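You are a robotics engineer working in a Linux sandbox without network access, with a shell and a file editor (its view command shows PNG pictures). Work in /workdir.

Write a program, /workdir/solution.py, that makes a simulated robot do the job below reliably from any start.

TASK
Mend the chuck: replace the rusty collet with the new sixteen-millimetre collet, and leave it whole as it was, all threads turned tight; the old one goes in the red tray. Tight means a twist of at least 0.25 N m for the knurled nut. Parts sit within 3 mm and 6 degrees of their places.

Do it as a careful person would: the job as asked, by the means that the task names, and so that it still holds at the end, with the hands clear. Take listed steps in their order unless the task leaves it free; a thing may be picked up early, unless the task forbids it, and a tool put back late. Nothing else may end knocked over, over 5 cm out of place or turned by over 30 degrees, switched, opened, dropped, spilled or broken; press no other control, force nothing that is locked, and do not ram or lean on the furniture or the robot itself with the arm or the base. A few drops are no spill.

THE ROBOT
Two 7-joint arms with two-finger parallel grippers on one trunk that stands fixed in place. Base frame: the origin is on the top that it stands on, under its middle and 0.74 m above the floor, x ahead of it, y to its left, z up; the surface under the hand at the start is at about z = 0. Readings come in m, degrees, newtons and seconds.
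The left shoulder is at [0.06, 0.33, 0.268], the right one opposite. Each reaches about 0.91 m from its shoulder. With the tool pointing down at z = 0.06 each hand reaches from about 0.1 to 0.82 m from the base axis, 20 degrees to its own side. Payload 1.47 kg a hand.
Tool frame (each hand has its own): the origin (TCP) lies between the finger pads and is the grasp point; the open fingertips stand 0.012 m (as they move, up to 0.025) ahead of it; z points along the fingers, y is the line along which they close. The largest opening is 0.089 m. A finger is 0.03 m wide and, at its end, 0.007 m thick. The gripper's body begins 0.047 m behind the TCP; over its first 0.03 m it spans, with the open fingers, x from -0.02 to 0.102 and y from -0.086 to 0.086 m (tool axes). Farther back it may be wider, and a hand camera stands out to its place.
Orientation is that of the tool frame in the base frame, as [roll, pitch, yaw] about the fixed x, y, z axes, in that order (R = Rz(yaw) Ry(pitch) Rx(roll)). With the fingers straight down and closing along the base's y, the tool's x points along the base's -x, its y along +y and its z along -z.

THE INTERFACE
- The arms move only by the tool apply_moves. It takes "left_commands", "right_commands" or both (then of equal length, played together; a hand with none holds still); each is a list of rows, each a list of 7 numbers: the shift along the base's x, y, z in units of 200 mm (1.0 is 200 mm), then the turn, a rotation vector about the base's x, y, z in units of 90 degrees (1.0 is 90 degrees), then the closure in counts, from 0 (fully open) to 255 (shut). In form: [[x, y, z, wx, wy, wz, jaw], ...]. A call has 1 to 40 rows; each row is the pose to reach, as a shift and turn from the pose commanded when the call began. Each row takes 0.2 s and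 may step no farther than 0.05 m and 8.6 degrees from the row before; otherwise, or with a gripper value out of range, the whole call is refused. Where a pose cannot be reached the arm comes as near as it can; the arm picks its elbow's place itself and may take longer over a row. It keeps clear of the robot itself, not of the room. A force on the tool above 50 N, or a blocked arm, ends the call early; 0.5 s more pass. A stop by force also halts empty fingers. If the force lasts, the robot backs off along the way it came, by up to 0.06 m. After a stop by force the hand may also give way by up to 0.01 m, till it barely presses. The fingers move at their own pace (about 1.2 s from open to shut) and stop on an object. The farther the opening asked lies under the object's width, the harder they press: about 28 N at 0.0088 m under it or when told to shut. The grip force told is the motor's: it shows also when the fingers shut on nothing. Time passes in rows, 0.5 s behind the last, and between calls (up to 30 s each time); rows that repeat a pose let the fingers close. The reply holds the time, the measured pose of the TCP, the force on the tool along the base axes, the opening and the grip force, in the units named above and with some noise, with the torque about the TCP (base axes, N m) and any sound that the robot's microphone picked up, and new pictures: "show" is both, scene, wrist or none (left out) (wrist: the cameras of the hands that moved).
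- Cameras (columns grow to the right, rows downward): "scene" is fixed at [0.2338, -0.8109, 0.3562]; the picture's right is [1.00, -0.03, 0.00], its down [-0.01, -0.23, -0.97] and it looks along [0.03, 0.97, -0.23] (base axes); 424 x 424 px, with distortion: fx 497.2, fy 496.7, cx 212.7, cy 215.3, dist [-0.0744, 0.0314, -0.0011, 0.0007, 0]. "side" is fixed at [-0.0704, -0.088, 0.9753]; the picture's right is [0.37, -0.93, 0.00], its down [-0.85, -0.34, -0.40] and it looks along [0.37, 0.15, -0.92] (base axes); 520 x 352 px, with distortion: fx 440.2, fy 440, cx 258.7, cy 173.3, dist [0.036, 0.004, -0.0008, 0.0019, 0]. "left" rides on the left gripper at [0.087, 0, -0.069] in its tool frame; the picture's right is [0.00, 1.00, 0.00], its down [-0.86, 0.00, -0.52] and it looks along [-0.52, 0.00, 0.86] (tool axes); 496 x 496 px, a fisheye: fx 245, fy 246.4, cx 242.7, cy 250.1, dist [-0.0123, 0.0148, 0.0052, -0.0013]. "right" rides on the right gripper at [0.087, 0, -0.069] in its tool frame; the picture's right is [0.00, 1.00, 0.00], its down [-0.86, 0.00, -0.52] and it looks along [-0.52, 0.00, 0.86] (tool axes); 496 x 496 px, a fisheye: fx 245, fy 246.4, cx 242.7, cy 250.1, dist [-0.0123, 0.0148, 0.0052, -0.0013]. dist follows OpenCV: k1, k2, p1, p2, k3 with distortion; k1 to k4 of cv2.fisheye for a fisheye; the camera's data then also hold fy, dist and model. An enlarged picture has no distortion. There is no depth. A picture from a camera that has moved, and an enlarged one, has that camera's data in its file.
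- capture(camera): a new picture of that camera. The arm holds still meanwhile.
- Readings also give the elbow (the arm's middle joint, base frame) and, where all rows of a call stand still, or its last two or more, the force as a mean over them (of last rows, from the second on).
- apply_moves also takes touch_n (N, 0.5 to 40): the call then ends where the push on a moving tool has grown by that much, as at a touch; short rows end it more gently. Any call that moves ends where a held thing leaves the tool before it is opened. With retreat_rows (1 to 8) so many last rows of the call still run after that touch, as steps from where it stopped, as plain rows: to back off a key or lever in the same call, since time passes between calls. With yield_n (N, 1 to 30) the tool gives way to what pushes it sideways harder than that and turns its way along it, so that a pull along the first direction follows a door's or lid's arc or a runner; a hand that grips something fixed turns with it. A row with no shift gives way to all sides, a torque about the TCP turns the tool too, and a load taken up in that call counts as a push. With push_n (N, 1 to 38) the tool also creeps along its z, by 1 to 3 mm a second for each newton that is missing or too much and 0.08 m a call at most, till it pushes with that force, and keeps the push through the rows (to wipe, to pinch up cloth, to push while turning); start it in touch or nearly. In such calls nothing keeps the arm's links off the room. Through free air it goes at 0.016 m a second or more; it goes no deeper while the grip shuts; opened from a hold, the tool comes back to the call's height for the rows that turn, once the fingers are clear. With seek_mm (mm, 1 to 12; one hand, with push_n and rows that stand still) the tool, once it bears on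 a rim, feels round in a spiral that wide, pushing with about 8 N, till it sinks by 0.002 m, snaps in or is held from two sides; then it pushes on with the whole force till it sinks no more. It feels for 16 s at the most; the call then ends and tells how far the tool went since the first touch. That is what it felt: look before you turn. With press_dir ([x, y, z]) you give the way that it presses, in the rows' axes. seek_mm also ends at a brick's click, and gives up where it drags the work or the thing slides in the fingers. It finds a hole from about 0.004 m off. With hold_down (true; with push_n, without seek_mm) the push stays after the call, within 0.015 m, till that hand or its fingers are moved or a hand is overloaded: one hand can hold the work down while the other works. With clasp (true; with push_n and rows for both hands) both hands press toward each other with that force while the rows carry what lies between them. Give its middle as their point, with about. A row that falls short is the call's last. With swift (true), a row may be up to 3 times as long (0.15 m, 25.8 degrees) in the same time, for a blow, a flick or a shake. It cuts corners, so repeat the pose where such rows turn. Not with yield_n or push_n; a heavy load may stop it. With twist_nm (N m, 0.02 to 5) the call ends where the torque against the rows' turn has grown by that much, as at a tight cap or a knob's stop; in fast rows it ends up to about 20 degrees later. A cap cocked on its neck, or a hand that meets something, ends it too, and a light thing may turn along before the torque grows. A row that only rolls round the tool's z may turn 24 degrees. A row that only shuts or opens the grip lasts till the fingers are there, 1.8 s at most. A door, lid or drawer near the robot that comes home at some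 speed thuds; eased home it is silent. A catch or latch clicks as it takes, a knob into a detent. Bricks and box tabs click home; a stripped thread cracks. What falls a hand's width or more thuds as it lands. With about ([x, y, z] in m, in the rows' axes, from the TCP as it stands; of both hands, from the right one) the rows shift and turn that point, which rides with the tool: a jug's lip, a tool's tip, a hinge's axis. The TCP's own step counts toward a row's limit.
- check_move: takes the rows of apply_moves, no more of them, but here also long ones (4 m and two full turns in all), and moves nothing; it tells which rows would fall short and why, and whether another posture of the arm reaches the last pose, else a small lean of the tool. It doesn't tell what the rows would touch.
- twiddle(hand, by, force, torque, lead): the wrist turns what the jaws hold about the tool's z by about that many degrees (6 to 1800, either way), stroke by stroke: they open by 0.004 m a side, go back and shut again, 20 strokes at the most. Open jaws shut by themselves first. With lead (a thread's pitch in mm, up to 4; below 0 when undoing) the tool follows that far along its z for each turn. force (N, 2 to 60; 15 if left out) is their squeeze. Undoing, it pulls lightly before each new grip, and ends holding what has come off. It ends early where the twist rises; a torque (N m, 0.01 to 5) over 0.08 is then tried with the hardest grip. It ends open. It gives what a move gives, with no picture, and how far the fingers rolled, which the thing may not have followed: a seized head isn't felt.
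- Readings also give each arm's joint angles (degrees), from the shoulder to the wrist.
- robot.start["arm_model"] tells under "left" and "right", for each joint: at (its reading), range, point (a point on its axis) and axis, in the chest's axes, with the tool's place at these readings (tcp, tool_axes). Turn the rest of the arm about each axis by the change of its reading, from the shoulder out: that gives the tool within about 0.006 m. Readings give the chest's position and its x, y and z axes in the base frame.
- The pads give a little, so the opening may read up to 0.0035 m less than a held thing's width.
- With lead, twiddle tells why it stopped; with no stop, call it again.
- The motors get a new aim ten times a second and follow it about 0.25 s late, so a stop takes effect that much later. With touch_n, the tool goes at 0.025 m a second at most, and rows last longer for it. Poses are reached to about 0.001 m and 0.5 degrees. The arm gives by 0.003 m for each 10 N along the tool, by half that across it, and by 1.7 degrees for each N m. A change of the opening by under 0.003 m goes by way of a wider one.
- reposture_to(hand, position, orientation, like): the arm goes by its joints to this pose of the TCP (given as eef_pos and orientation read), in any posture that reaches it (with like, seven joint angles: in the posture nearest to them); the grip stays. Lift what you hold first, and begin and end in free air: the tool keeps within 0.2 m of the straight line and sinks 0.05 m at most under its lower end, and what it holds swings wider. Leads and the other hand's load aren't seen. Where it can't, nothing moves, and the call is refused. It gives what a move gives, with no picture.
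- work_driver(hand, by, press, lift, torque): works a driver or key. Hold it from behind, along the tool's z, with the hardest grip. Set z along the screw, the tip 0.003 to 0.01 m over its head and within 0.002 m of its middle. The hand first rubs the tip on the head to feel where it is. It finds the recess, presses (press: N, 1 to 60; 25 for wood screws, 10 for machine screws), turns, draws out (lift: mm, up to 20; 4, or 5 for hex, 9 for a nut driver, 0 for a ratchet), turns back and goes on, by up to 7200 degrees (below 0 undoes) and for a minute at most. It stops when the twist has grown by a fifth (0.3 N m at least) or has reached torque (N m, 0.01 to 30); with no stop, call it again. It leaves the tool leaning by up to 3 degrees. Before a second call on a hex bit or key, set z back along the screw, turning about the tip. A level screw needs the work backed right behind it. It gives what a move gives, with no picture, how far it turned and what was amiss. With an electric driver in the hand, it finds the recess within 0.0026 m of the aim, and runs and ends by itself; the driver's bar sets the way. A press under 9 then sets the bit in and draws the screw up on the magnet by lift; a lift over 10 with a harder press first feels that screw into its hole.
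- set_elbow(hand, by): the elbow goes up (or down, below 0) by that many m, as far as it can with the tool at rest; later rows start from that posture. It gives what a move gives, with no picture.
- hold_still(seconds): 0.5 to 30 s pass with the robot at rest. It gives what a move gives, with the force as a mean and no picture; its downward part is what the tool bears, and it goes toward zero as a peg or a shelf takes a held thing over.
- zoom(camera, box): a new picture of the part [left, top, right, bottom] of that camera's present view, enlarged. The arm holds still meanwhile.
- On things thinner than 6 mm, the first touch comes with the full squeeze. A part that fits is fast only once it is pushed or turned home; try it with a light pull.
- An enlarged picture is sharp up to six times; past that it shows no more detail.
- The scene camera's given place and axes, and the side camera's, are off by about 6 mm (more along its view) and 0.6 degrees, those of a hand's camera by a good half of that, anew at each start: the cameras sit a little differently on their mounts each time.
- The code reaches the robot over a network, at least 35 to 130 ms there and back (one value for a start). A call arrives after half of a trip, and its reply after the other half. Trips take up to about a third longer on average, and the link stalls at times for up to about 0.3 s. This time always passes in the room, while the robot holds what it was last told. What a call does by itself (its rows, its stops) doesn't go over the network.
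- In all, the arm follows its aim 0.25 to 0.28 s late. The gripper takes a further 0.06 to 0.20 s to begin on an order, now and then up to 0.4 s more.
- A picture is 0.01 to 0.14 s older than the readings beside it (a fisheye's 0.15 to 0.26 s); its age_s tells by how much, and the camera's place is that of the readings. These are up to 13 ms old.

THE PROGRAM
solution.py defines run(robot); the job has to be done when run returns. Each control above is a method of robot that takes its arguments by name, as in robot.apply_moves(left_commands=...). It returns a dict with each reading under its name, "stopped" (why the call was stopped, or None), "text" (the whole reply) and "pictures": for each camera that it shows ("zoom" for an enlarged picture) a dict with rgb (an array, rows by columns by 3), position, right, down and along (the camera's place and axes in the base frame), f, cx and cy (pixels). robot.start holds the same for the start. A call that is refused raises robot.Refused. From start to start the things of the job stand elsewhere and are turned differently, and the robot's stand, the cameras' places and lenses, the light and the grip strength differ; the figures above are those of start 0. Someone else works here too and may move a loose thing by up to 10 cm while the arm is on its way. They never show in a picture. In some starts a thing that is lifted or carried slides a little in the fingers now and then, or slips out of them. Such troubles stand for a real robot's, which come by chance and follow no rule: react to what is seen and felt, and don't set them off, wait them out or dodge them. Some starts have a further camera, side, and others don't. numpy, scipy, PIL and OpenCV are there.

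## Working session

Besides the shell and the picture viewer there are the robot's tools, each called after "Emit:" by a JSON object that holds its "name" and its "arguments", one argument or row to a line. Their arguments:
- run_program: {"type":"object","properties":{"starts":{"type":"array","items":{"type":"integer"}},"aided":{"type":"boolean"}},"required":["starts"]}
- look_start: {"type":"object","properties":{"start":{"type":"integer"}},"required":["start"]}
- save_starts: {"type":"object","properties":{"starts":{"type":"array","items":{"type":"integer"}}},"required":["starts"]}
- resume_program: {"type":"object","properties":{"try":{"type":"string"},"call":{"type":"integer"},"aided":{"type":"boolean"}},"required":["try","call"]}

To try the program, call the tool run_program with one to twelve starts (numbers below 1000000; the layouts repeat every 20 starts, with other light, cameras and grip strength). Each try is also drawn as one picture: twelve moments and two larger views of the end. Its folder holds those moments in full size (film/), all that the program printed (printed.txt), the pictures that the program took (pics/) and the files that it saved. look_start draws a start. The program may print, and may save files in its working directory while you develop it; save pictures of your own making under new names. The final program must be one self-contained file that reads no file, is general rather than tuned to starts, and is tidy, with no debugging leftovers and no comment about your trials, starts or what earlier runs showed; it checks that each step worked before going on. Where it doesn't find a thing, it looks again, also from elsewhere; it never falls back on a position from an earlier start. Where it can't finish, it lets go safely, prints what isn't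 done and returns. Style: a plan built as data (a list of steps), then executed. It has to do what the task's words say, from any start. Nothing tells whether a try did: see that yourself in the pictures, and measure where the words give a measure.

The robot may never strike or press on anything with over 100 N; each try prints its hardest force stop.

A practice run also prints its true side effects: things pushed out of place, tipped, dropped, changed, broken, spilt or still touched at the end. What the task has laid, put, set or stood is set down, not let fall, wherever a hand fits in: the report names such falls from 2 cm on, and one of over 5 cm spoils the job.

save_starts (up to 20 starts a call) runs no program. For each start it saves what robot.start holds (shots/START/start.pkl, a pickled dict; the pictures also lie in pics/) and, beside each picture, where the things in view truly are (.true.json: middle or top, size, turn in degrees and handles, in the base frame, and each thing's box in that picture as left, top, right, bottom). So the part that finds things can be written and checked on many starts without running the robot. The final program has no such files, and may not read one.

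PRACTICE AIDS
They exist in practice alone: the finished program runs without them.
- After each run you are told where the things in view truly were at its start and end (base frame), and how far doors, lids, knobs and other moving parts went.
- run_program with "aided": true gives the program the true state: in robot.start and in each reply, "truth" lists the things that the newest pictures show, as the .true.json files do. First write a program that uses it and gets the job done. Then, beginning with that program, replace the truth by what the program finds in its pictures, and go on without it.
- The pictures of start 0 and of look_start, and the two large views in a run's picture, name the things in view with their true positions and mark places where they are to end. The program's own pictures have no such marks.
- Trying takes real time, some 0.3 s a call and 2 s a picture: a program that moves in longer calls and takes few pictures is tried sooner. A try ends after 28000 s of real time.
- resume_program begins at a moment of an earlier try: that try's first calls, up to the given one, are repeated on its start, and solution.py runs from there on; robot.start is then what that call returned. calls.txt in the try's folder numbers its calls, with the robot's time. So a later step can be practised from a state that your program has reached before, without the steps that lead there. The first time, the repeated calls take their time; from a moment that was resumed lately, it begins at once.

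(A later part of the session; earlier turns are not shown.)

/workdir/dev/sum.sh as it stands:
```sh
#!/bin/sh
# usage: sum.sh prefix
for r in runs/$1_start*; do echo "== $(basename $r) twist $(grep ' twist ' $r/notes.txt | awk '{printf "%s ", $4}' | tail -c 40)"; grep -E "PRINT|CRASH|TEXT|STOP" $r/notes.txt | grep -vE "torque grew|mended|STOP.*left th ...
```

Emit:
{"name": "run_program", "arguments": {
  "starts": [68,71,72,73,74,75,76,77,78,79],
  "aided": true
}}

```text
start 68: the program ran to its end; ended at 653 s after 328 calls; force stops 0; side effects: none; picture: runs/044_start68/film.png
truly, at the start (base frame, m): sixteen-millimetre collet middle [0.05, -0.209, 0.021], turned 44.0 degrees; knurled nut middle [0.209, 0.06, 0.083], turned -135.0 degrees; rusty collet middle [0.209, 0.06, 0.072], turned -135.0 degrees; red tray top [0.378, 0.389, 0.004], turned -130.0 degrees; collet leaflet middle [0.522, 0.037, 0.133], turned -125.0 degrees; scrap tray middle [0.378, 0.389, 0.016], turned -130.0 degrees; four-millimetre collet middle [0.192, -0.065, 0.029], turned -110.0 degrees
truly, at the end (base frame, m): sixteen-millimetre collet middle [0.208, 0.061, 0.072], turned 130.0 degrees; knurled nut middle [0.209, 0.06, 0.082], turned -138.0 degrees; rusty collet middle [0.379, 0.394, 0.025], turned -63.0 degrees; red tray top [0.378, 0.389, 0.004], turned -130.0 degrees; collet leaflet middle [0.522, 0.037, 0.133], turned -125.0 degrees; four-millimetre collet middle [0.192, -0.065, 0.029], turned -110.0 degrees
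The chuck is mended.

start 71: the program ran to its end; ended at 489 s after 246 calls; force stops 0; side effects: none; picture: runs/044_start71/film.png
truly, at the start (base frame, m): sixteen-millimetre collet middle [0.173, -0.483, 0.021], turned -90.0 degrees; knurled nut middle [0.205, -0.16, 0.083], turned -90.0 degrees; rusty collet middle [0.205, -0.16, 0.072], turned -90.0 degrees; red tray top [0.175, 0.23, 0.004], turned -93.0 degrees; collet leaflet middle [0.471, -0.189, 0.133], turned -85.0 degrees; four-millimetre collet middle [0.301, -0.29, 0.029], turned -106.0 degrees
truly, at the end (base frame, m): sixteen-millimetre collet middle [0.206, -0.161, 0.072], turned 0.0 degrees; knurled nut middle [0.205, -0.16, 0.082], turned 162.0 degrees; rusty collet middle [0.172, 0.274, 0.025], turned -57.0 degrees; red tray top [0.169, 0.271, 0.004], turned -82.0 degrees; collet leaflet middle [0.471, -0.189, 0.133], turned -85.0 degrees; four-millimetre collet middle [0.301, -0.29, 0.029], turned -106.0 degrees; ten-millimetre collet middle [0.286, -0.342, 0.029], turned -89.0 degrees
The chuck is mended.

start 72: the program ran to its end; ended at 474 s after 241 calls; force stops 0; side effects: none; picture: runs/044_start72/film.png
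truly, at the start (base frame, m): sixteen-millimetre collet middle [0.319, -0.191, 0.021], turned -171.0 degrees; knurled nut middle [0.305, -0.11, 0.083], turned -90.0 degrees; rusty collet middle [0.305, -0.11, 0.072], turned -90.0 degrees; red tray top [0.167, 0.141, 0.004], turned -63.0 degrees; ten-millimetre collet middle [0.383, -0.32, 0.029], turned -78.0 degrees; collet leaflet middle [0.526, 0.012, 0.133], turned -91.0 degrees; four-millimetre collet middle [0.387, -0.266, 0.029], turned -95.0 degrees; collet block middle [0.379, -0.32, 0.01], turned -95.0 degrees
truly, at the end (base frame, m): sixteen-millimetre collet middle [0.305, -0.111, 0.072], turned -123.0 degrees; knurled nut middle [0.305, -0.11, 0.082], turned 130.0 degrees; rusty collet middle [0.17, 0.141, 0.025], turned -57.0 degrees; red tray top [0.167, 0.141, 0.004], turned -63.0 degrees; four-millimetre collet middle [0.387, -0.266, 0.029], turned -95.0 degrees; ten-millimetre collet middle [0.383, -0.32, 0.029], turned -78.0 degrees; collet block middle [0.379, -0.32, 0.01], turned -95.0 degrees; collet leaflet middle [0.526, 0.012, 0.133], turned -91.0 degrees
The chuck is mended.

start 73: the program ran to its end; ended at 436 s after 224 calls; force stops 0; side effects: none; picture: runs/044_start73/film.png
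truly, at the start (base frame, m): sixteen-millimetre collet middle [0.172, -0.171, 0.021], turned 168.0 degrees; knurled nut middle [0.305, -0.16, 0.083], turned -90.0 degrees; rusty collet middle [0.305, -0.16, 0.072], turned -90.0 degrees; red tray top [0.195, 0.098, 0.004], turned -113.0 degrees; ten-millimetre collet middle [0.322, -0.376, 0.029], turned -57.0 degrees; four-millimetre collet middle [0.307, -0.324, 0.029], turned -74.0 degrees; collet leaflet middle [0.565, -0.079, 0.133], turned -110.0 degrees; collet block middle [0.318, -0.377, 0.01], turned -74.0 degrees; scrap tray middle [0.195, 0.098, 0.016], turned -113.0 degrees
truly, at the end (base frame, m): sixteen-millimetre collet middle [0.306, -0.16, 0.072], turned 149.0 degrees; knurled nut middle [0.305, -0.16, 0.082], turned 52.0 degrees; rusty collet middle [0.191, 0.103, 0.025], turned -133.0 degrees; red tray top [0.19, 0.101, 0.004], turned -116.0 degrees; four-millimetre collet middle [0.307, -0.324, 0.029], turned -74.0 degrees; ten-millimetre collet middle [0.322, -0.376, 0.029], turned -57.0 degrees; collet leaflet middle [0.565, -0.079, 0.133], turned -110.0 degrees; collet block middle [0.318, -0.377, 0.01], turned -74.0 degrees
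The chuck is mended.

start 74: the program ran to its end; ended at 798 s after 387 calls; force stops 0; side effects: none; picture: runs/044_start74/film.png
truly, at the start (base frame, m): sixteen-millimetre collet middle [0.235, -0.031, 0.021], turned 66.0 degrees; knurled nut middle [0.279, 0.131, 0.083], turned -135.0 degrees; rusty collet middle [0.279, 0.131, 0.072], turned -135.0 degrees; red tray top [0.499, 0.505, 0.004], turned -129.0 degrees; collet leaflet middle [0.559, 0.127, 0.133], turned -126.0 degrees; scrap tray middle [0.499, 0.505, 0.016], turned -129.0 degrees; four-millimetre collet middle [0.144, 0.157, 0.029], turned -125.0 degrees; ten-millimetre collet middle [0.113, 0.113, 0.029], turned -108.0 degrees
truly, at the end (base frame, m): sixteen-millimetre collet middle [0.28, 0.131, 0.072], turned 139.0 degrees; knurled nut middle [0.279, 0.131, 0.082], turned -34.0 degrees; rusty collet middle [0.498, 0.509, 0.025], turned -100.0 degrees; red tray top [0.5, 0.505, 0.004], turned -129.0 degrees; collet leaflet middle [0.559, 0.127, 0.133], turned -126.0 degrees
The chuck is mended.

start 75: the program ran to its end; ended at 428 s after 220 calls; force stops 0; side effects: none; picture: runs/044_start75/film.png
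truly, at the start (base frame, m): sixteen-millimetre collet middle [0.289, -0.083, 0.021], turned -13.0 degrees; knurled nut middle [0.305, 0.04, 0.083], turned -90.0 degrees; rusty collet middle [0.305, 0.04, 0.072], turned -90.0 degrees; red tray top [0.388, 0.39, 0.004], turned -84.0 degrees; collet leaflet middle [0.588, 0.062, 0.133], turned -79.0 degrees; scrap tray middle [0.388, 0.39, 0.016], turned -84.0 degrees; ten-millimetre collet middle [0.194, -0.142, 0.029], turned -47.0 degrees; four-millimetre collet middle [0.17, -0.093, 0.029], turned -64.0 degrees; collet block middle [0.19, -0.144, 0.01], turned -64.0 degrees
truly, at the end (base frame, m): sixteen-millimetre collet middle [0.305, 0.04, 0.072], turned 43.0 degrees; knurled nut middle [0.305, 0.04, 0.082], turned 1.0 degrees; rusty collet middle [0.387, 0.392, 0.018], turned -57.0 degrees; red tray top [0.388, 0.39, 0.004], turned -84.0 degrees; ten-millimetre collet middle [0.194, -0.142, 0.029], turned -47.0 degrees; four-millimetre collet middle [0.17, -0.093, 0.029], turned -64.0 degrees; collet block middle [0.19, -0.144, 0.01], turned -64.0 degrees; collet leaflet middle [0.588, 0.062, 0.133], turned -79.0 degrees; scrap tray middle [0.388, 0.39, 0.016], turned -84.0 degrees
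The chuck is mended.

start 76: the program ran to its end; ended at 542 s after 280 calls; force stops 0; side effects: none; picture: runs/044_start76/film.png
truly, at the start (base frame, m): sixteen-millimetre collet middle [0.242, -0.286, 0.021], turned -70.0 degrees; knurled nut middle [0.205, -0.01, 0.083], turned -90.0 degrees; rusty collet middle [0.205, -0.01, 0.072], turned -90.0 degrees; red tray top [0.256, 0.332, 0.004], turned -101.0 degrees; collet leaflet middle [0.449, 0.229, 0.133], turned -91.0 degrees; four-millimetre collet middle [0.177, -0.158, 0.029], turned -90.0 degrees; ten-millimetre collet middle [0.178, -0.212, 0.029], turned -73.0 degrees; collet block middle [0.174, -0.212, 0.01], turned -90.0 degrees; scrap tray middle [0.256, 0.332, 0.016], turned -101.0 degrees
truly, at the end (base frame, m): sixteen-millimetre collet middle [0.205, -0.01, 0.072], turned 81.0 degrees; knurled nut middle [0.205, -0.01, 0.082], turned -11.0 degrees; rusty collet middle [0.259, 0.335, 0.025], turned -109.0 degrees; red tray top [0.256, 0.333, 0.004], turned -101.0 degrees; collet leaflet middle [0.453, 0.23, 0.133], turned -91.0 degrees; four-millimetre collet middle [0.177, -0.158, 0.029], turned -90.0 degrees; ten-millimetre collet middle [0.178, -0.212, 0.029], turned -73.0 degrees; scrap tray middle [0.256, 0.333, 0.016], turned -101.0 degrees; collet block middle [0.174, -0.212, 0.01], turned -90.0 degrees
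The chuck is mended.

start 77: the program ran to its end; ended at 443 s after 237 calls; force stops 0; side effects: none; picture: runs/044_start77/film.png
truly, at the start (base frame, m): sixteen-millimetre collet middle [0.204, -0.44, 0.021], turned -83.0 degrees; knurled nut middle [0.205, -0.11, 0.083], turned -90.0 degrees; rusty collet middle [0.205, -0.11, 0.072], turned -90.0 degrees; red tray top [0.277, 0.225, 0.004], turned -106.0 degrees; collet leaflet middle [0.502, -0.05, 0.133], turned -86.0 degrees
truly, at the end (base frame, m): sixteen-millimetre collet middle [0.205, -0.11, 0.072], turned 19.0 degrees; knurled nut middle [0.205, -0.11, 0.082], turned 80.0 degrees; rusty collet middle [0.276, 0.227, 0.025], turned -72.0 degrees; red tray top [0.277, 0.225, 0.004], turned -106.0 degrees; collet leaflet middle [0.502, -0.05, 0.133], turned -86.0 degrees; scrap tray middle [0.277, 0.225, 0.016], turned -106.0 degrees; four-millimetre collet middle [0.188, -0.235, 0.029], turned -88.0 degrees; ten-millimetre collet middle [0.19, -0.289, 0.029], turned -71.0 degrees
The chuck is mended.

start 78: the program ran to its end; ended at 455 s after 246 calls; force stops 0; side effects: none; picture: runs/044_start78/film.png
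truly, at the start (base frame, m): sixteen-millimetre collet middle [0.278, -0.264, 0.021], turned -75.0 degrees; knurled nut middle [0.305, -0.11, 0.083], turned -90.0 degrees; rusty collet middle [0.305, -0.11, 0.072], turned -90.0 degrees; red tray top [0.321, 0.164, 0.004], turned -89.0 degrees; collet leaflet middle [0.608, 0.036, 0.133], turned -103.0 degrees; scrap tray middle [0.321, 0.164, 0.016], turned -89.0 degrees; ten-millimetre collet middle [0.195, -0.32, 0.029], turned -59.0 degrees; collet block middle [0.191, -0.321, 0.01], turned -76.0 degrees; four-millimetre collet middle [0.182, -0.268, 0.029], turned -76.0 degrees
truly, at the end (base frame, m): sixteen-millimetre collet middle [0.305, -0.109, 0.072], turned 89.0 degrees; knurled nut middle [0.305, -0.11, 0.082], turned -54.0 degrees; rusty collet middle [0.32, 0.164, 0.018], turned -63.0 degrees; red tray top [0.321, 0.168, 0.004], turned -89.0 degrees; scrap tray middle [0.321, 0.168, 0.016], turned -89.0 degrees; four-millimetre collet middle [0.182, -0.268, 0.029], turned -76.0 degrees; ten-millimetre collet middle [0.195, -0.32, 0.029], turned -59.0 degrees
The chuck is mended.

start 79: the program ran to its end; ended at 1037 s after 528 calls; force stops 0; side effects: ch sixteen on the floor; picture: runs/044_start79/film.png
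truly, at the start (base frame, m): sixteen-millimetre collet middle [0.048, -0.211, 0.021], turned -17.0 degrees; knurled nut middle [0.205, -0.01, 0.083], turned -90.0 degrees; rusty collet middle [0.205, -0.01, 0.072], turned -90.0 degrees; red tray top [0.323, 0.347, 0.004], turned -100.0 degrees; collet leaflet middle [0.499, 0.024, 0.133], turned -76.0 degrees; four-millimetre collet middle [0.273, -0.179, 0.029], turned -76.0 degrees; ten-millimetre collet middle [0.286, -0.232, 0.029], turned -59.0 degrees; collet block middle [0.282, -0.233, 0.01], turned -76.0 degrees; scrap tray middle [0.323, 0.347, 0.016], turned -100.0 degrees
truly, at the end (base frame, m): sixteen-millimetre collet middle [-0.258, 0.228, -0.725], turned -143.0 degrees; knurled nut middle [0.14, 0.121, 0.014], turned 61.0 degrees; rusty collet middle [0.325, 0.354, 0.025], turned -17.0 degrees; red tray top [0.323, 0.347, 0.004], turned -100.0 degrees; ten-millimetre collet middle [0.286, -0.232, 0.029], turned -59.0 degrees; four-millimetre collet middle [0.273, -0.179, 0.029], turned -76.0 degrees; collet block middle [0.282, -0.233, 0.01], turned -76.0 degrees; scrap tray middle [0.323, 0.347, 0.016], turned -100.0 degrees; collet leaflet middle [0.499, 0.024, 0.133], turned -76.0 degrees
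Not done: seat the new collet in the chuck; put the nut on its thread; turn the nut tight; take the hands clear.
```

```bash
cd /workdir; sh dev/sum.sh 044 | grep -v "left the tool"; grep -cE "INJECTED|STOP.*left the tool" runs/044_start*/notes.txt | cut -d: -f2 | tr '\n' ' '
```

```text
== 044_start68 twist 0.06 0.23 0.42 0.52 0.7 
== 044_start71 twist 0.25 0.44 0.4 0.32 0.23 0.17 -0.04 0.39 
214.4 r seat the new collet in the chuck: the fingers closed to 0.000 m, not on the new collet.
== 044_start72 twist 6 0.15 0.18 0.0 0.12 0.27 0.4 0.47 0.47 
196.7 r seat the new collet in the chuck: the new collet is no longer where it was.
== 044_start73 twist 0.43 0.63 0.6 
1.2 r TEXT ['head pan, tilt: [-1.9, 65.7]']
2.3 r TEXT ['head pan, tilt: [-1.9, 65.7]']
16.2 r TEXT ['head pan, tilt: [-1.9, 65.7]']
20.6 l TEXT ['head pan, tilt: [-1.9, 65.7]']
25.0 l TEXT ['head pan, tilt: [-1.9, 65.7]']
30.5 l TEXT ['head pan, tilt: [-1.9, 65.7]']
37.2 l TEXT ['head pan, tilt: [-1.9, 65.7]']
38.6 l TEXT ['head pan, tilt: [-1.9, 65.7]']
43.6 r TEXT ['head pan, tilt: [-1.9, 65.7]']
48.1 r TEXT ['head pan, tilt: [-1.9, 65.7]']
52.6 r TEXT ['head pan, tilt: [-1.9, 65.7]']
58.1 r TEXT ['head pan, tilt: [-1.9, 65.7]']
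63.6 r TEXT ['head pan, tilt: [-1.9, 65.7]']
69.4 r TEXT ['head pan, tilt: [-1.9, 65.7]']
70.4 r TEXT ['head pan, tilt: [-1.9, 65.7]']
71.5 r TEXT ['head pan, tilt: [-1.9, 65.7]']
74.5 r TEXT ['head pan, tilt: [-1.9, 65.7]']
75.5 r TEXT ['head pan, tilt: [-1.9, 65.7]']
76.5 r TEXT ['head pan, tilt: [-1.9, 65.7]']
78.5 r TEXT ['head pan, tilt: [-1.9, 65.7]']
81.5 r TEXT ['head pan, tilt: [-1.9, 65.7]']
82.7 r TEXT ['head pan, tilt: [-1.9, 65.7]']
86.0 r TEXT ['head pan, tilt: [-1.9, 65.7]']
87.0 r TEXT ['head pan, tilt: [-1.9, 65.7]']
88.9 r TEXT ['head pan, tilt: [-1.9, 65.7]']
91.9 r TEXT ['head pan, tilt: [-1.9, 65.7]']
93.2 r TEXT ['head pan, tilt: [-1.9, 65.7]']
96.4 r TEXT ['head pan, tilt: [-1.9, 65.7]']
98.3 r TEXT ['head pan, tilt: [-1.9, 65.7]']
101.6 r TEXT ['head pan, tilt: [-1.9, 65.7]']
103.2 r TEXT ['head pan, tilt: [-1.9, 65.7]']
106.6 r TEXT ['head pan, tilt: [-1.9, 65.7]']
108.6 r TEXT ['head pan, tilt: [-1.9, 65.7]']
111.6 r TEXT ['head pan, tilt: [-1.9, 65.7]']
112.7 r TEXT ['head pan, tilt: [-1.9, 65.7]']
113.9 r TEXT ['head pan, tilt: [-1.9, 65.7]']
116.9 r TEXT ['head pan, tilt: [-1.9, 65.7]']
118.0 r TEXT ['head pan, tilt: [-1.9, 65.7]']
119.0 r TEXT ['head pan, tilt: [-1.9, 65.7]']
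120.9 r TEXT ['head pan, tilt: [-1.9, 65.7]']
124.0 r TEXT ['head pan, tilt: [-1.9, 65.7]']
125.4 r TEXT ['head pan, tilt: [-1.9, 65.7]']
127.1 r TEXT ['head pan, tilt: [-1.9, 65.7]']
131.1 r TEXT ['head pan, tilt: [-1.9, 65.7]']
132.1 r TEXT ['head pan, tilt: [-1.9, 65.7]']
135.3 r TEXT ['head pan, tilt: [-1.9, 65.7]']
136.5 r TEXT ['head pan, tilt: [-1.9, 65.7]']
137.9 r TEXT ['head pan, tilt: [-1.9, 65.7]']
141.5 r TEXT ['head pan, tilt: [-1.9, 65.7]']
147.4 r TEXT ['head pan, tilt: [-1.9, 65.7]']
150.7 r TEXT ['head pan, tilt: [-1.9, 65.7]']
154.9 r TEXT ['head pan, tilt: [-1.9, 65.7]']
157.5 r TEXT ['head pan, tilt: [-1.9, 65.7]']
160.5 r TEXT ['head pan, tilt: [-1.9, 65.7]']
161.5 r TEXT ['head pan, tilt: [-1.9, 65.7]']
163.0 r TEXT ['head pan, tilt: [-1.9, 65.7]']
164.4 r TEXT ['head pan, tilt: [-1.9, 65.7]']
165.6 r TEXT ['head pan, tilt: [-1.9, 65.7]']
168.1 r TEXT ['head pan, tilt: [-1.9, 65.7]']
169.1 r TEXT ['head pan, tilt: [-1.9, 65.7]']
170.6 r TEXT ['head pan, tilt: [-1.9, 65.7]']
172.3 r TEXT ['head pan, tilt: [-1.9, 65.7]']
173.5 r TEXT ['head pan, tilt: [-1.9, 65.7]']
174.9 r TEXT ['head pan, tilt: [-1.9, 65.7]']
177.8 r TEXT ['head pan, tilt: [-1.9, 65.7]']
185.7 r TEXT ['head pan, tilt: [-1.9, 65.7]']
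188.3 r TEXT ['head pan, tilt: [-1.9, 65.7]']
191.3 r TEXT ['head pan, tilt: [-1.9, 65.7]']
192.4 r TEXT ['head pan, tilt: [-1.9, 65.7]']
193.4 r TEXT ['head pan, tilt: [-1.9, 65.7]']
194.8 r TEXT ['head pan, tilt: [-1.9, 65.7]']
196.2 r TEXT ['head pan, tilt: [-1.9, 65.7]']
197.5 r TEXT ['head pan, tilt: [-1.9, 65.7]']
200.3 r TEXT ['head pan, tilt: [-1.9, 65.7]']
202.4 r TEXT ['head pan, tilt: [-1.9, 65.7]']
204.6 r TEXT ['head pan, tilt: [-1.9, 65.7]']
206.3 r TEXT ['head pan, tilt: [-1.9, 65.7]']
207.5 r TEXT ['head pan, tilt: [-1.9, 65.7]']
208.9 r TEXT ['head pan, tilt: [-1.9, 65.7]']
213.3 r TEXT ['head pan, tilt: [-1.9, 65.7]']
214.8 l TEXT ['head pan, tilt: [-1.9, 65.7]']
219.6 r TEXT ['head pan, tilt: [-1.9, 65.7]']
226.1 r TEXT ['head pan, tilt: [-1.9, 65.7]']
229.2 r TEXT ['head pan, tilt: [-1.9, 65.7]']
232.2 r TEXT ['head pan, tilt: [-1.9, 65.7]']
233.3 r TEXT ['head pan, tilt: [-1.9, 65.7]']
234.3 r TEXT ['head pan, tilt: [-1.9, 65.7]']
235.7 r TEXT ['head pan, tilt: [-1.9, 65.7]']
237.2 r TEXT ['head pan, tilt: [-1.9, 65.7]']
238.4 r TEXT ['head pan, tilt: [-1.9, 65.7]']
241.2 r TEXT ['head pan, tilt: [-1.9, 65.7]']
243.2 r TEXT ['head pan, tilt: [-1.9, 65.7]']
245.4 r TEXT ['head pan, tilt: [-1.9, 65.7]']
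247.1 r TEXT ['head pan, tilt: [-1.9, 65.7]']
248.4 r TEXT ['head pan, tilt: [-1.9, 65.7]']
249.8 r TEXT ['head pan, tilt: [-1.9, 65.7]']
252.1 r TEXT ['head pan, tilt: [-1.9, 65.7]']
256.6 r TEXT ['head pan, tilt: [-1.9, 65.7]']
269.4 r TEXT ['head pan, tilt: [-1.9, 65.7]']
272.8 l TEXT ['head pan, tilt: [-1.9, 65.7]']
274.6 l TEXT ['head pan, tilt: [-1.9, 65.7]']
277.6 l TEXT ['head pan, tilt: [-1.9, 65.7]']
278.6 l TEXT ['head pan, tilt: [-1.9, 65.7]']
279.6 l TEXT ['head pan, tilt: [-1.9, 65.7]']
281.6 l TEXT ['head pan, tilt: [-1.9, 65.7]']
283.0 l TEXT ['head pan, tilt: [-1.9, 65.7]']
284.2 l TEXT ['head pan, tilt: [-1.9, 65.7]']
290.5 l TEXT ['head pan, tilt: [-1.9, 65.7]']
293.7 l TEXT ['head pan, tilt: [-1.9, 65.7]']
295.3 l TEXT ['head pan, tilt: [-1.9, 65.7]']
297.3 l TEXT ['head pan, tilt: [-1.9, 65.7]']
299.1 l TEXT ['head pan, tilt: [-1.9, 65.7]']
300.1 l TEXT ['head pan, tilt: [-1.9, 65.7]']
301.6 l TEXT ['head pan, tilt: [-1.9, 65.7]']
304.5 l TEXT ['head pan, tilt: [-1.9, 65.7]']
309.5 l TEXT ['head pan, tilt: [-1.9, 65.7]']
311.5 l TEXT ['head pan, tilt: [-1.9, 65.7]']
313.3 l TEXT ['head pan, tilt: [-1.9, 65.7]']
316.4 l TEXT ['head pan, tilt: [-1.9, 65.7]']
317.4 l TEXT ['head pan, tilt: [-1.9, 65.7]']
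319.3 l TEXT ['head pan, tilt: [-1.9, 65.7]']
320.8 l TEXT ['head pan, tilt: [-1.9, 65.7]']
322.0 l TEXT ['head pan, tilt: [-1.9, 65.7]']
327.1 l TEXT ['head pan, tilt: [-1.9, 65.7]']
330.4 l TEXT ['head pan, tilt: [-1.9, 65.7]']
331.9 l TEXT ['head pan, tilt: [-1.9, 65.7]']
334.2 l TEXT ['head pan, tilt: [-1.9, 65.7]']
335.7 l TEXT ['head pan, tilt: [-1.9, 65.7]']
336.9 l TEXT ['head pan, tilt: [-1.9, 65.7]']
338.4 l TEXT ['head pan, tilt: [-1.9, 65.7]']
343.8 l TEXT ['head pan, tilt: [-1.9, 65.7]']
347.4 r TEXT ['head pan, tilt: [-1.9, 65.7]']
348.8 r TEXT ['head pan, tilt: [-1.9, 65.7]']
351.9 r TEXT ['head pan, tilt: [-1.9, 65.7]']
352.9 r TEXT ['head pan, tilt: [-1.9, 65.7]']
353.9 r TEXT ['head pan, tilt: [-1.9, 65.7]']
355.9 r TEXT ['head pan, tilt: [-1.9, 65.7]']
357.1 r TEXT ['head pan, tilt: [-1.9, 65.7]']
358.5 r TEXT ['head pan, tilt: [-1.9, 65.7]']
359.5 r TEXT ['head pan, tilt: [-1.9, 65.7]']
360.6 r TEXT ['head pan, tilt: [-1.9, 65.7]']
362.5 r TEXT ['head pan, tilt: [-1.9, 65.7]']
363.7 r TEXT ['head pan, tilt: [-1.9, 65.7]']
365.2 r TEXT ['head pan, tilt: [-1.9, 65.7]']
366.7 r TEXT ['head pan, tilt: [-1.9, 65.7]']
370.3 r TEXT ['head pan, tilt: [-1.9, 65.7]']
371.3 r TEXT ['head pan, tilt: [-1.9, 65.7]']
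374.3 r TEXT ['head pan, tilt: [-1.9, 65.7]']
376.3 r TEXT ['head pan, tilt: [-1.9, 65.7]']
379.4 r TEXT ['head pan, tilt: [-1.9, 65.7]']
381.1 r TEXT ['head pan, tilt: [-1.9, 65.7]']
384.3 r TEXT ['head pan, tilt: [-1.9, 65.7]']
385.3 r TEXT ['head pan, tilt: [-1.9, 65.7]']
387.3 r TEXT ['head pan, tilt: [-1.9, 65.7]']
390.3 r TEXT ['head pan, tilt: [-1.9, 65.7]']
391.5 r TEXT ['head pan, tilt: [-1.9, 65.7]']
394.7 r TEXT ['head pan, tilt: [-1.9, 65.7]']
396.7 r TEXT ['head pan, tilt: [-1.9, 65.7]']
399.7 r TEXT ['head pan, tilt: [-1.9, 65.7]']
400.9 r TEXT ['head pan, tilt: [-1.9, 65.7]']
404.2 r TEXT ['head pan, tilt: [-1.9, 65.7]']
406.1 r TEXT ['head pan, tilt: [-1.9, 65.7]']
413.5 r TEXT ['head pan, tilt: [-1.9, 65.7]']
415.5 r TEXT ['head pan, tilt: [-1.9, 65.7]']
418.5 r TEXT ['head pan, tilt: [-1.9, 65.7]']
419.6 r TEXT ['head pan, tilt: [-1.9, 65.7]']
421.5 r TEXT ['head pan, tilt: [-1.9, 65.7]']
422.6 r TEXT ['head pan, tilt: [-1.9, 65.7]']
423.4 r TEXT ['head pan, tilt: [-1.9, 65.7]']
424.2 r TEXT ['head pan, tilt: [-1.9, 65.7]']
425.1 r TEXT ['head pan, tilt: [-1.9, 65.7]']
426.3 r TEXT ['head pan, tilt: [-1.9, 65.7]']
427.7 r TEXT ['head pan, tilt: [-1.9, 65.7]']
429.2 r TEXT ['head pan, tilt: [-1.9, 65.7]']
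435.1 r TEXT ['head pan, tilt: [-1.9, 65.7]']
436.2 r TEXT ['head pan, tilt: [-1.9, 65.7]']
== 044_start74 twist 0.25 0.29 0.35 0.48 0.49 
219.0 l put the rusty collet in the red tray: the fingers closed to 0.000 m, not on the rusty collet.
321.1 l seat the new collet in the chuck: the fingers met something on the way in.
353.8 l seat the new collet in the chuck: the fingers met something on the way in.
388.6 l seat the new collet in the chuck: the fingers met something on the way in.
422.5 l seat the new collet in the chuck: the fingers met something on the way in.
456.4 l seat the new collet in the chuck: the fingers met something on the way in.
489.2 l seat the new collet in the chuck: the fingers met something on the way in.
520.9 l seat the new collet in the chuck: the fingers met something on the way in.
552.6 l seat the new collet in the chuck: the fingers met something on the way in.
== 044_start75 twist 0.24 0.38 0.44 0.56 
== 044_start76 twist 0.09 0.29 0.33 0.38 0.5 
== 044_start77 twist .44 0.31 0.22 0.19 0.09 -0.08 0.41 0.59 
214.8 r seat the new collet in the chuck: the fingers closed to 0.000 m, not on the new collet.
== 044_start78 twist  0.33 0.3 0.24 0.12 0.03 0.04 0.44 0.57 
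1.2 r TEXT ['head pan, tilt: [-3.7, 60.0]']
2.4 r TEXT ['head pan, tilt: [-3.7, 60.0]']
15.5 r TEXT ['head pan, tilt: [-3.7, 60.0]']
19.6 l TEXT ['head pan, tilt: [-3.7, 60.0]']
23.9 l TEXT ['head pan, tilt: [-3.7, 60.0]']
29.5 l TEXT ['head pan, tilt: [-3.7, 60.0]']
34.7 l TEXT ['head pan, tilt: [-3.7, 60.0]']
36.1 l TEXT ['head pan, tilt: [-3.7, 60.0]']
41.0 r TEXT ['head pan, tilt: [-3.7, 60.0]']
42.0 r TEXT ['head pan, tilt: [-3.7, 60.0]']
46.4 r TEXT ['head pan, tilt: [-3.7, 60.0]']
50.7 r TEXT ['head pan, tilt: [-3.7, 60.0]']
55.5 r TEXT ['head pan, tilt: [-3.7, 60.0]']
61.0 r TEXT ['head pan, tilt: [-3.7, 60.0]']
66.5 r TEXT ['head pan, tilt: [-3.7, 60.0]']
67.5 r TEXT ['head pan, tilt: [-3.7, 60.0]']
68.5 r TEXT ['head pan, tilt: [-3.7, 60.0]']
71.5 r TEXT ['head pan, tilt: [-3.7, 60.0]']
72.4 r TEXT ['head pan, tilt: [-3.7, 60.0]']
73.4 r TEXT ['head pan, tilt: [-3.7, 60.0]']
75.3 r TEXT ['head pan, tilt: [-3.7, 60.0]']
78.2 r TEXT ['head pan, tilt: [-3.7, 60.0]']
79.4 r TEXT ['head pan, tilt: [-3.7, 60.0]']
82.4 r TEXT ['head pan, tilt: [-3.7, 60.0]']
83.4 r TEXT ['head pan, tilt: [-3.7, 60.0]']
84.3 r TEXT ['head pan, tilt: [-3.7, 60.0]']
86.2 r TEXT ['head pan, tilt: [-3.7, 60.0]']
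89.2 r TEXT ['head pan, tilt: [-3.7, 60.0]']
90.4 r TEXT ['head pan, tilt: [-3.7, 60.0]']
93.6 r TEXT ['head pan, tilt: [-3.7, 60.0]']
94.5 r TEXT ['head pan, tilt: [-3.7, 60.0]']
95.5 r TEXT ['head pan, tilt: [-3.7, 60.0]']
97.4 r TEXT ['head pan, tilt: [-3.7, 60.0]']
100.3 r TEXT ['head pan, tilt: [-3.7, 60.0]']
101.5 r TEXT ['head pan, tilt: [-3.7, 60.0]']
104.7 r TEXT ['head pan, tilt: [-3.7, 60.0]']
105.7 r TEXT ['head pan, tilt: [-3.7, 60.0]']
106.7 r TEXT ['head pan, tilt: [-3.7, 60.0]']
108.5 r TEXT ['head pan, tilt: [-3.7, 60.0]']
111.5 r TEXT ['head pan, tilt: [-3.7, 60.0]']
112.5 r TEXT ['head pan, tilt: [-3.7, 60.0]']
113.7 r TEXT ['head pan, tilt: [-3.7, 60.0]']
116.9 r TEXT ['head pan, tilt: [-3.7, 60.0]']
117.8 r TEXT ['head pan, tilt: [-3.7, 60.0]']
118.8 r TEXT ['head pan, tilt: [-3.7, 60.0]']
120.7 r TEXT ['head pan, tilt: [-3.7, 60.0]']
123.7 r TEXT ['head pan, tilt: [-3.7, 60.0]']
124.9 r TEXT ['head pan, tilt: [-3.7, 60.0]']
126.1 r TEXT ['head pan, tilt: [-3.7, 60.0]']
129.2 r TEXT ['head pan, tilt: [-3.7, 60.0]']
130.2 r TEXT ['head pan, tilt: [-3.7, 60.0]']
131.2 r TEXT ['head pan, tilt: [-3.7, 60.0]']
133.1 r TEXT ['head pan, tilt: [-3.7, 60.0]']
136.6 r TEXT ['head pan, tilt: [-3.7, 60.0]']
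137.7 r TEXT ['head pan, tilt: [-3.7, 60.0]']
138.8 r TEXT ['head pan, tilt: [-3.7, 60.0]']
141.8 r TEXT ['head pan, tilt: [-3.7, 60.0]']
142.8 r TEXT ['head pan, tilt: [-3.7, 60.0]']
144.7 r TEXT ['head pan, tilt: [-3.7, 60.0]']
147.6 r TEXT ['head pan, tilt: [-3.7, 60.0]']
149.0 r TEXT ['head pan, tilt: [-3.7, 60.0]']
150.7 r TEXT ['head pan, tilt: [-3.7, 60.0]']
155.6 r TEXT ['head pan, tilt: [-3.7, 60.0]']
157.6 r TEXT ['head pan, tilt: [-3.7, 60.0]']
159.0 r TEXT ['head pan, tilt: [-3.7, 60.0]']
161.2 r TEXT ['head pan, tilt: [-3.7, 60.0]']
162.8 r TEXT ['head pan, tilt: [-3.7, 60.0]']
163.9 r TEXT ['head pan, tilt: [-3.7, 60.0]']
165.3 r TEXT ['head pan, tilt: [-3.7, 60.0]']
167.8 r TEXT ['head pan, tilt: [-3.7, 60.0]']
170.6 r TEXT ['head pan, tilt: [-3.7, 60.0]']
175.5 r TEXT ['head pan, tilt: [-3.7, 60.0]']
176.9 r TEXT ['head pan, tilt: [-3.7, 60.0]']
179.4 r TEXT ['head pan, tilt: [-3.7, 60.0]']
182.4 r TEXT ['head pan, tilt: [-3.7, 60.0]']
183.4 r TEXT ['head pan, tilt: [-3.7, 60.0]']
184.3 r TEXT ['head pan, tilt: [-3.7, 60.0]']
185.5 r TEXT ['head pan, tilt: [-3.7, 60.0]']
186.9 r TEXT ['head pan, tilt: [-3.7, 60.0]']
188.1 r TEXT ['head pan, tilt: [-3.7, 60.0]']
191.2 r TEXT ['head pan, tilt: [-3.7, 60.0]']
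192.1 r TEXT ['head pan, tilt: [-3.7, 60.0]']
193.1 r TEXT ['head pan, tilt: [-3.7, 60.0]']
194.7 r TEXT ['head pan, tilt: [-3.7, 60.0]']
195.8 r TEXT ['head pan, tilt: [-3.7, 60.0]']
197.2 r TEXT ['head pan, tilt: [-3.7, 60.0]']
201.4 r TEXT ['head pan, tilt: [-3.7, 60.0]']
203.5 l TEXT ['head pan, tilt: [-3.7, 60.0]']
212.5 l TEXT ['head pan, tilt: [-3.7, 60.0]']
218.2 l TEXT ['head pan, tilt: [-3.7, 60.0]']
220.8 l TEXT ['head pan, tilt: [-3.7, 60.0]']
223.7 l TEXT ['head pan, tilt: [-3.7, 60.0]']
224.7 l TEXT ['head pan, tilt: [-3.7, 60.0]']
226.1 l TEXT ['head pan, tilt: [-3.7, 60.0]']
227.4 l TEXT ['head pan, tilt: [-3.7, 60.0]']
228.6 l TEXT ['head pan, tilt: [-3.7, 60.0]']
232.3 l TEXT ['head pan, tilt: [-3.7, 60.0]']
234.3 l TEXT ['head pan, tilt: [-3.7, 60.0]']
236.3 l TEXT ['head pan, tilt: [-3.7, 60.0]']
238.1 l TEXT ['head pan, tilt: [-3.7, 60.0]']
239.3 l TEXT ['head pan, tilt: [-3.7, 60.0]']
240.7 l TEXT ['head pan, tilt: [-3.7, 60.0]']
243.6 l TEXT ['head pan, tilt: [-3.7, 60.0]']
248.2 r TEXT ['head pan, tilt: [-3.7, 60.0]']
254.7 r TEXT ['head pan, tilt: [-3.7, 60.0]']
257.5 r TEXT ['head pan, tilt: [-3.7, 60.0]']
260.5 r TEXT ['head pan, tilt: [-3.7, 60.0]']
261.5 r TEXT ['head pan, tilt: [-3.7, 60.0]']
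262.8 r TEXT ['head pan, tilt: [-3.7, 60.0]']
264.2 r TEXT ['head pan, tilt: [-3.7, 60.0]']
265.4 r TEXT ['head pan, tilt: [-3.7, 60.0]']
266.6 r TEXT ['head pan, tilt: [-3.7, 60.0]']
267.5 r TEXT ['head pan, tilt: [-3.7, 60.0]']
269.0 r TEXT ['head pan, tilt: [-3.7, 60.0]']
270.4 r TEXT ['head pan, tilt: [-3.7, 60.0]']
271.6 r TEXT ['head pan, tilt: [-3.7, 60.0]']
273.0 r TEXT ['head pan, tilt: [-3.7, 60.0]']
276.7 r TEXT ['head pan, tilt: [-3.7, 60.0]']
292.3 r TEXT ['head pan, tilt: [-3.7, 60.0]']
295.1 r TEXT ['head pan, tilt: [-3.7, 60.0]']
298.0 r TEXT ['head pan, tilt: [-3.7, 60.0]']
299.0 r TEXT ['head pan, tilt: [-3.7, 60.0]']
300.0 r TEXT ['head pan, tilt: [-3.7, 60.0]']
301.4 r TEXT ['head pan, tilt: [-3.7, 60.0]']
302.7 r TEXT ['head pan, tilt: [-3.7, 60.0]']
303.9 r TEXT ['head pan, tilt: [-3.7, 60.0]']
309.0 r TEXT ['head pan, tilt: [-3.7, 60.0]']
313.1 r TEXT ['head pan, tilt: [-3.7, 60.0]']
315.0 r TEXT ['head pan, tilt: [-3.7, 60.0]']
316.9 r TEXT ['head pan, tilt: [-3.7, 60.0]']
318.4 r TEXT ['head pan, tilt: [-3.7, 60.0]']
319.6 r TEXT ['head pan, tilt: [-3.7, 60.0]']
320.9 r TEXT ['head pan, tilt: [-3.7, 60.0]']
327.0 r TEXT ['head pan, tilt: [-3.7, 60.0]']
332.6 r TEXT ['head pan, tilt: [-3.7, 60.0]']
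338.6 r TEXT ['head pan, tilt: [-3.7, 60.0]']
340.3 r TEXT ['head pan, tilt: [-3.7, 60.0]']
343.3 r TEXT ['head pan, tilt: [-3.7, 60.0]']
344.3 r TEXT ['head pan, tilt: [-3.7, 60.0]']
345.2 r TEXT ['head pan, tilt: [-3.7, 60.0]']
346.9 r TEXT ['head pan, tilt: [-3.7, 60.0]']
348.3 r TEXT ['head pan, tilt: [-3.7, 60.0]']
349.5 r TEXT ['head pan, tilt: [-3.7, 60.0]']
352.6 r TEXT ['head pan, tilt: [-3.7, 60.0]']
354.1 r TEXT ['head pan, tilt: [-3.7, 60.0]']
356.0 r TEXT ['head pan, tilt: [-3.7, 60.0]']
357.6 r TEXT ['head pan, tilt: [-3.7, 60.0]']
358.6 r TEXT ['head pan, tilt: [-3.7, 60.0]']
360.0 r TEXT ['head pan, tilt: [-3.7, 60.0]']
361.8 r TEXT ['head pan, tilt: [-3.7, 60.0]']
363.0 r TEXT ['head pan, tilt: [-3.7, 60.0]']
365.9 r TEXT ['head pan, tilt: [-3.7, 60.0]']
367.8 r TEXT ['head pan, tilt: [-3.7, 60.0]']
369.0 r TEXT ['head pan, tilt: [-3.7, 60.0]']
370.4 r TEXT ['head pan, tilt: [-3.7, 60.0]']
371.3 r TEXT ['head pan, tilt: [-3.7, 60.0]']
372.3 r TEXT ['head pan, tilt: [-3.7, 60.0]']
374.2 r TEXT ['head pan, tilt: [-3.7, 60.0]']
375.4 r TEXT ['head pan, tilt: [-3.7, 60.0]']
376.7 r TEXT ['head pan, tilt: [-3.7, 60.0]']
378.2 r TEXT ['head pan, tilt: [-3.7, 60.0]']
381.5 r TEXT ['head pan, tilt: [-3.7, 60.0]']
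382.5 r TEXT ['head pan, tilt: [-3.7, 60.0]']
385.5 r TEXT ['head pan, tilt: [-3.7, 60.0]']
387.4 r TEXT ['head pan, tilt: [-3.7, 60.0]']
390.5 r TEXT ['head pan, tilt: [-3.7, 60.0]']
391.7 r TEXT ['head pan, tilt: [-3.7, 60.0]']
394.9 r TEXT ['head pan, tilt: [-3.7, 60.0]']
395.8 r TEXT ['head pan, tilt: [-3.7, 60.0]']
397.7 r TEXT ['head pan, tilt: [-3.7, 60.0]']
400.7 r TEXT ['head pan, tilt: [-3.7, 60.0]']
402.3 r TEXT ['head pan, tilt: [-3.7, 60.0]']
405.5 r TEXT ['head pan, tilt: [-3.7, 60.0]']
407.3 r TEXT ['head pan, tilt: [-3.7, 60.0]']
413.9 r TEXT ['head pan, tilt: [-3.7, 60.0]']
415.1 r TEXT ['head pan, tilt: [-3.7, 60.0]']
418.1 r TEXT ['head pan, tilt: [-3.7, 60.0]']
419.0 r TEXT ['head pan, tilt: [-3.7, 60.0]']
420.0 r TEXT ['head pan, tilt: [-3.7, 60.0]']
421.9 r TEXT ['head pan, tilt: [-3.7, 60.0]']
428.4 r TEXT ['head pan, tilt: [-3.7, 60.0]']
429.6 r TEXT ['head pan, tilt: [-3.7, 60.0]']
432.8 r TEXT ['head pan, tilt: [-3.7, 60.0]']
433.8 r TEXT ['head pan, tilt: [-3.7, 60.0]']
434.8 r TEXT ['head pan, tilt: [-3.7, 60.0]']
436.6 r TEXT ['head pan, tilt: [-3.7, 60.0]']
437.6 r TEXT ['head pan, tilt: [-3.7, 60.0]']
438.4 r TEXT ['head pan, tilt: [-3.7, 60.0]']
439.2 r TEXT ['head pan, tilt: [-3.7, 60.0]']
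439.9 r TEXT ['head pan, tilt: [-3.7, 60.0]']
440.7 r TEXT ['head pan, tilt: [-3.7, 60.0]']
441.5 r TEXT ['head pan, tilt: [-3.7, 60.0]']
442.3 r TEXT ['head pan, tilt: [-3.7, 60.0]']
443.0 r TEXT ['head pan, tilt: [-3.7, 60.0]']
443.8 r TEXT ['head pan, tilt: [-3.7, 60.0]']
444.6 r TEXT ['head pan, tilt: [-3.7, 60.0]']
445.3 r TEXT ['head pan, tilt: [-3.7, 60.0]']
447.3 r TEXT ['head pan, tilt: [-3.7, 60.0]']
448.7 r TEXT ['head pan, tilt: [-3.7, 60.0]']
450.2 r TEXT ['head pan, tilt: [-3.7, 60.0]']
455.4 r TEXT ['head pan, tilt: [-3.7, 60.0]']
== 044_start79 twist 
370.6 r seat the new collet in the chuck: the new collet is no longer where it was.
530.0 r seat the new collet in the chuck: the new collet is no longer where it was.
686.5 r seat the new collet in the chuck: the new collet is no longer where it was.
851.4 l seat the new collet in the chuck: the new collet is no longer where it was.
1024.6 r seat the new collet in the chuck: the new collet is no longer where it was.
1037.2 r Not done: seat the new collet in the chuck; put the nut on its thread; turn the nut tight; take the hands clear.
5 2 1 2 4 2 3 1 2 1 
```

```bash
cd /workdir; ls; ls runs | tail -30; cat final.sh build.sh; wc -l src/*
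```

```text
build.sh
dev
final.sh
old
pics
runs
shots
solution.py
src
start0
view
041_start1
041_start13
041_start4
041_start9
042_start4
042_start56
042_start57
042_start58
042_start59
042_start60
042_start61
042_start62
042_start63
042_start64
043_start63
043_start65
043_start66
043_start67
043_start69
043_start70
044_start68
044_start71
044_start72
044_start73
044_start74
044_start75
044_start76
044_start77
044_start78
044_start79
cd /workdir; cat src/a_head.py src/b_arm.py src/c_view.py src/d_find.py src/e_bench.py src/f_job.py | grep -vE '^\s*note\(' > solution.py; python3 -c "import solution"
cd /workdir; cat src/a_head.py src/b_arm.py src/c_view.py src/d_find.py src/e_bench.py src/f_job.py src/z_dev.py > solution.py; echo "$1" >> solution.py; python3 -c "import solution"
   56 src/a_head.py
  238 src/b_arm.py
  237 src/c_view.py
  138 src/d_find.py
  259 src/e_bench.py
  592 src/f_job.py
  100 src/z_dev.py
 1620 total
```

```bash
cd /workdir; ls runs/044_start73 runs/044_start73/film | head -60; grep -E "INJECTED|STOP" runs/044_start79/notes.txt | cut -c1-220 | head -20
```

```text
runs/044_start73:
calls.txt
film
film.png
fixtures.png
joints.txt
log.pkl
notes.txt
pics
printed.txt
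solution.py

runs/044_start73/film:
00_0s.png
01_26s.png
02_53s.png
03_75s.png
04_98s.png
05_125s.png
06_151s.png
07_191s.png
08_238s.png
09_300s.png
10_371s.png
11_436s.png
203.8 r INJECTED drop new collet [ 0.1667 -0.0289  0.1432] h68 l28
```

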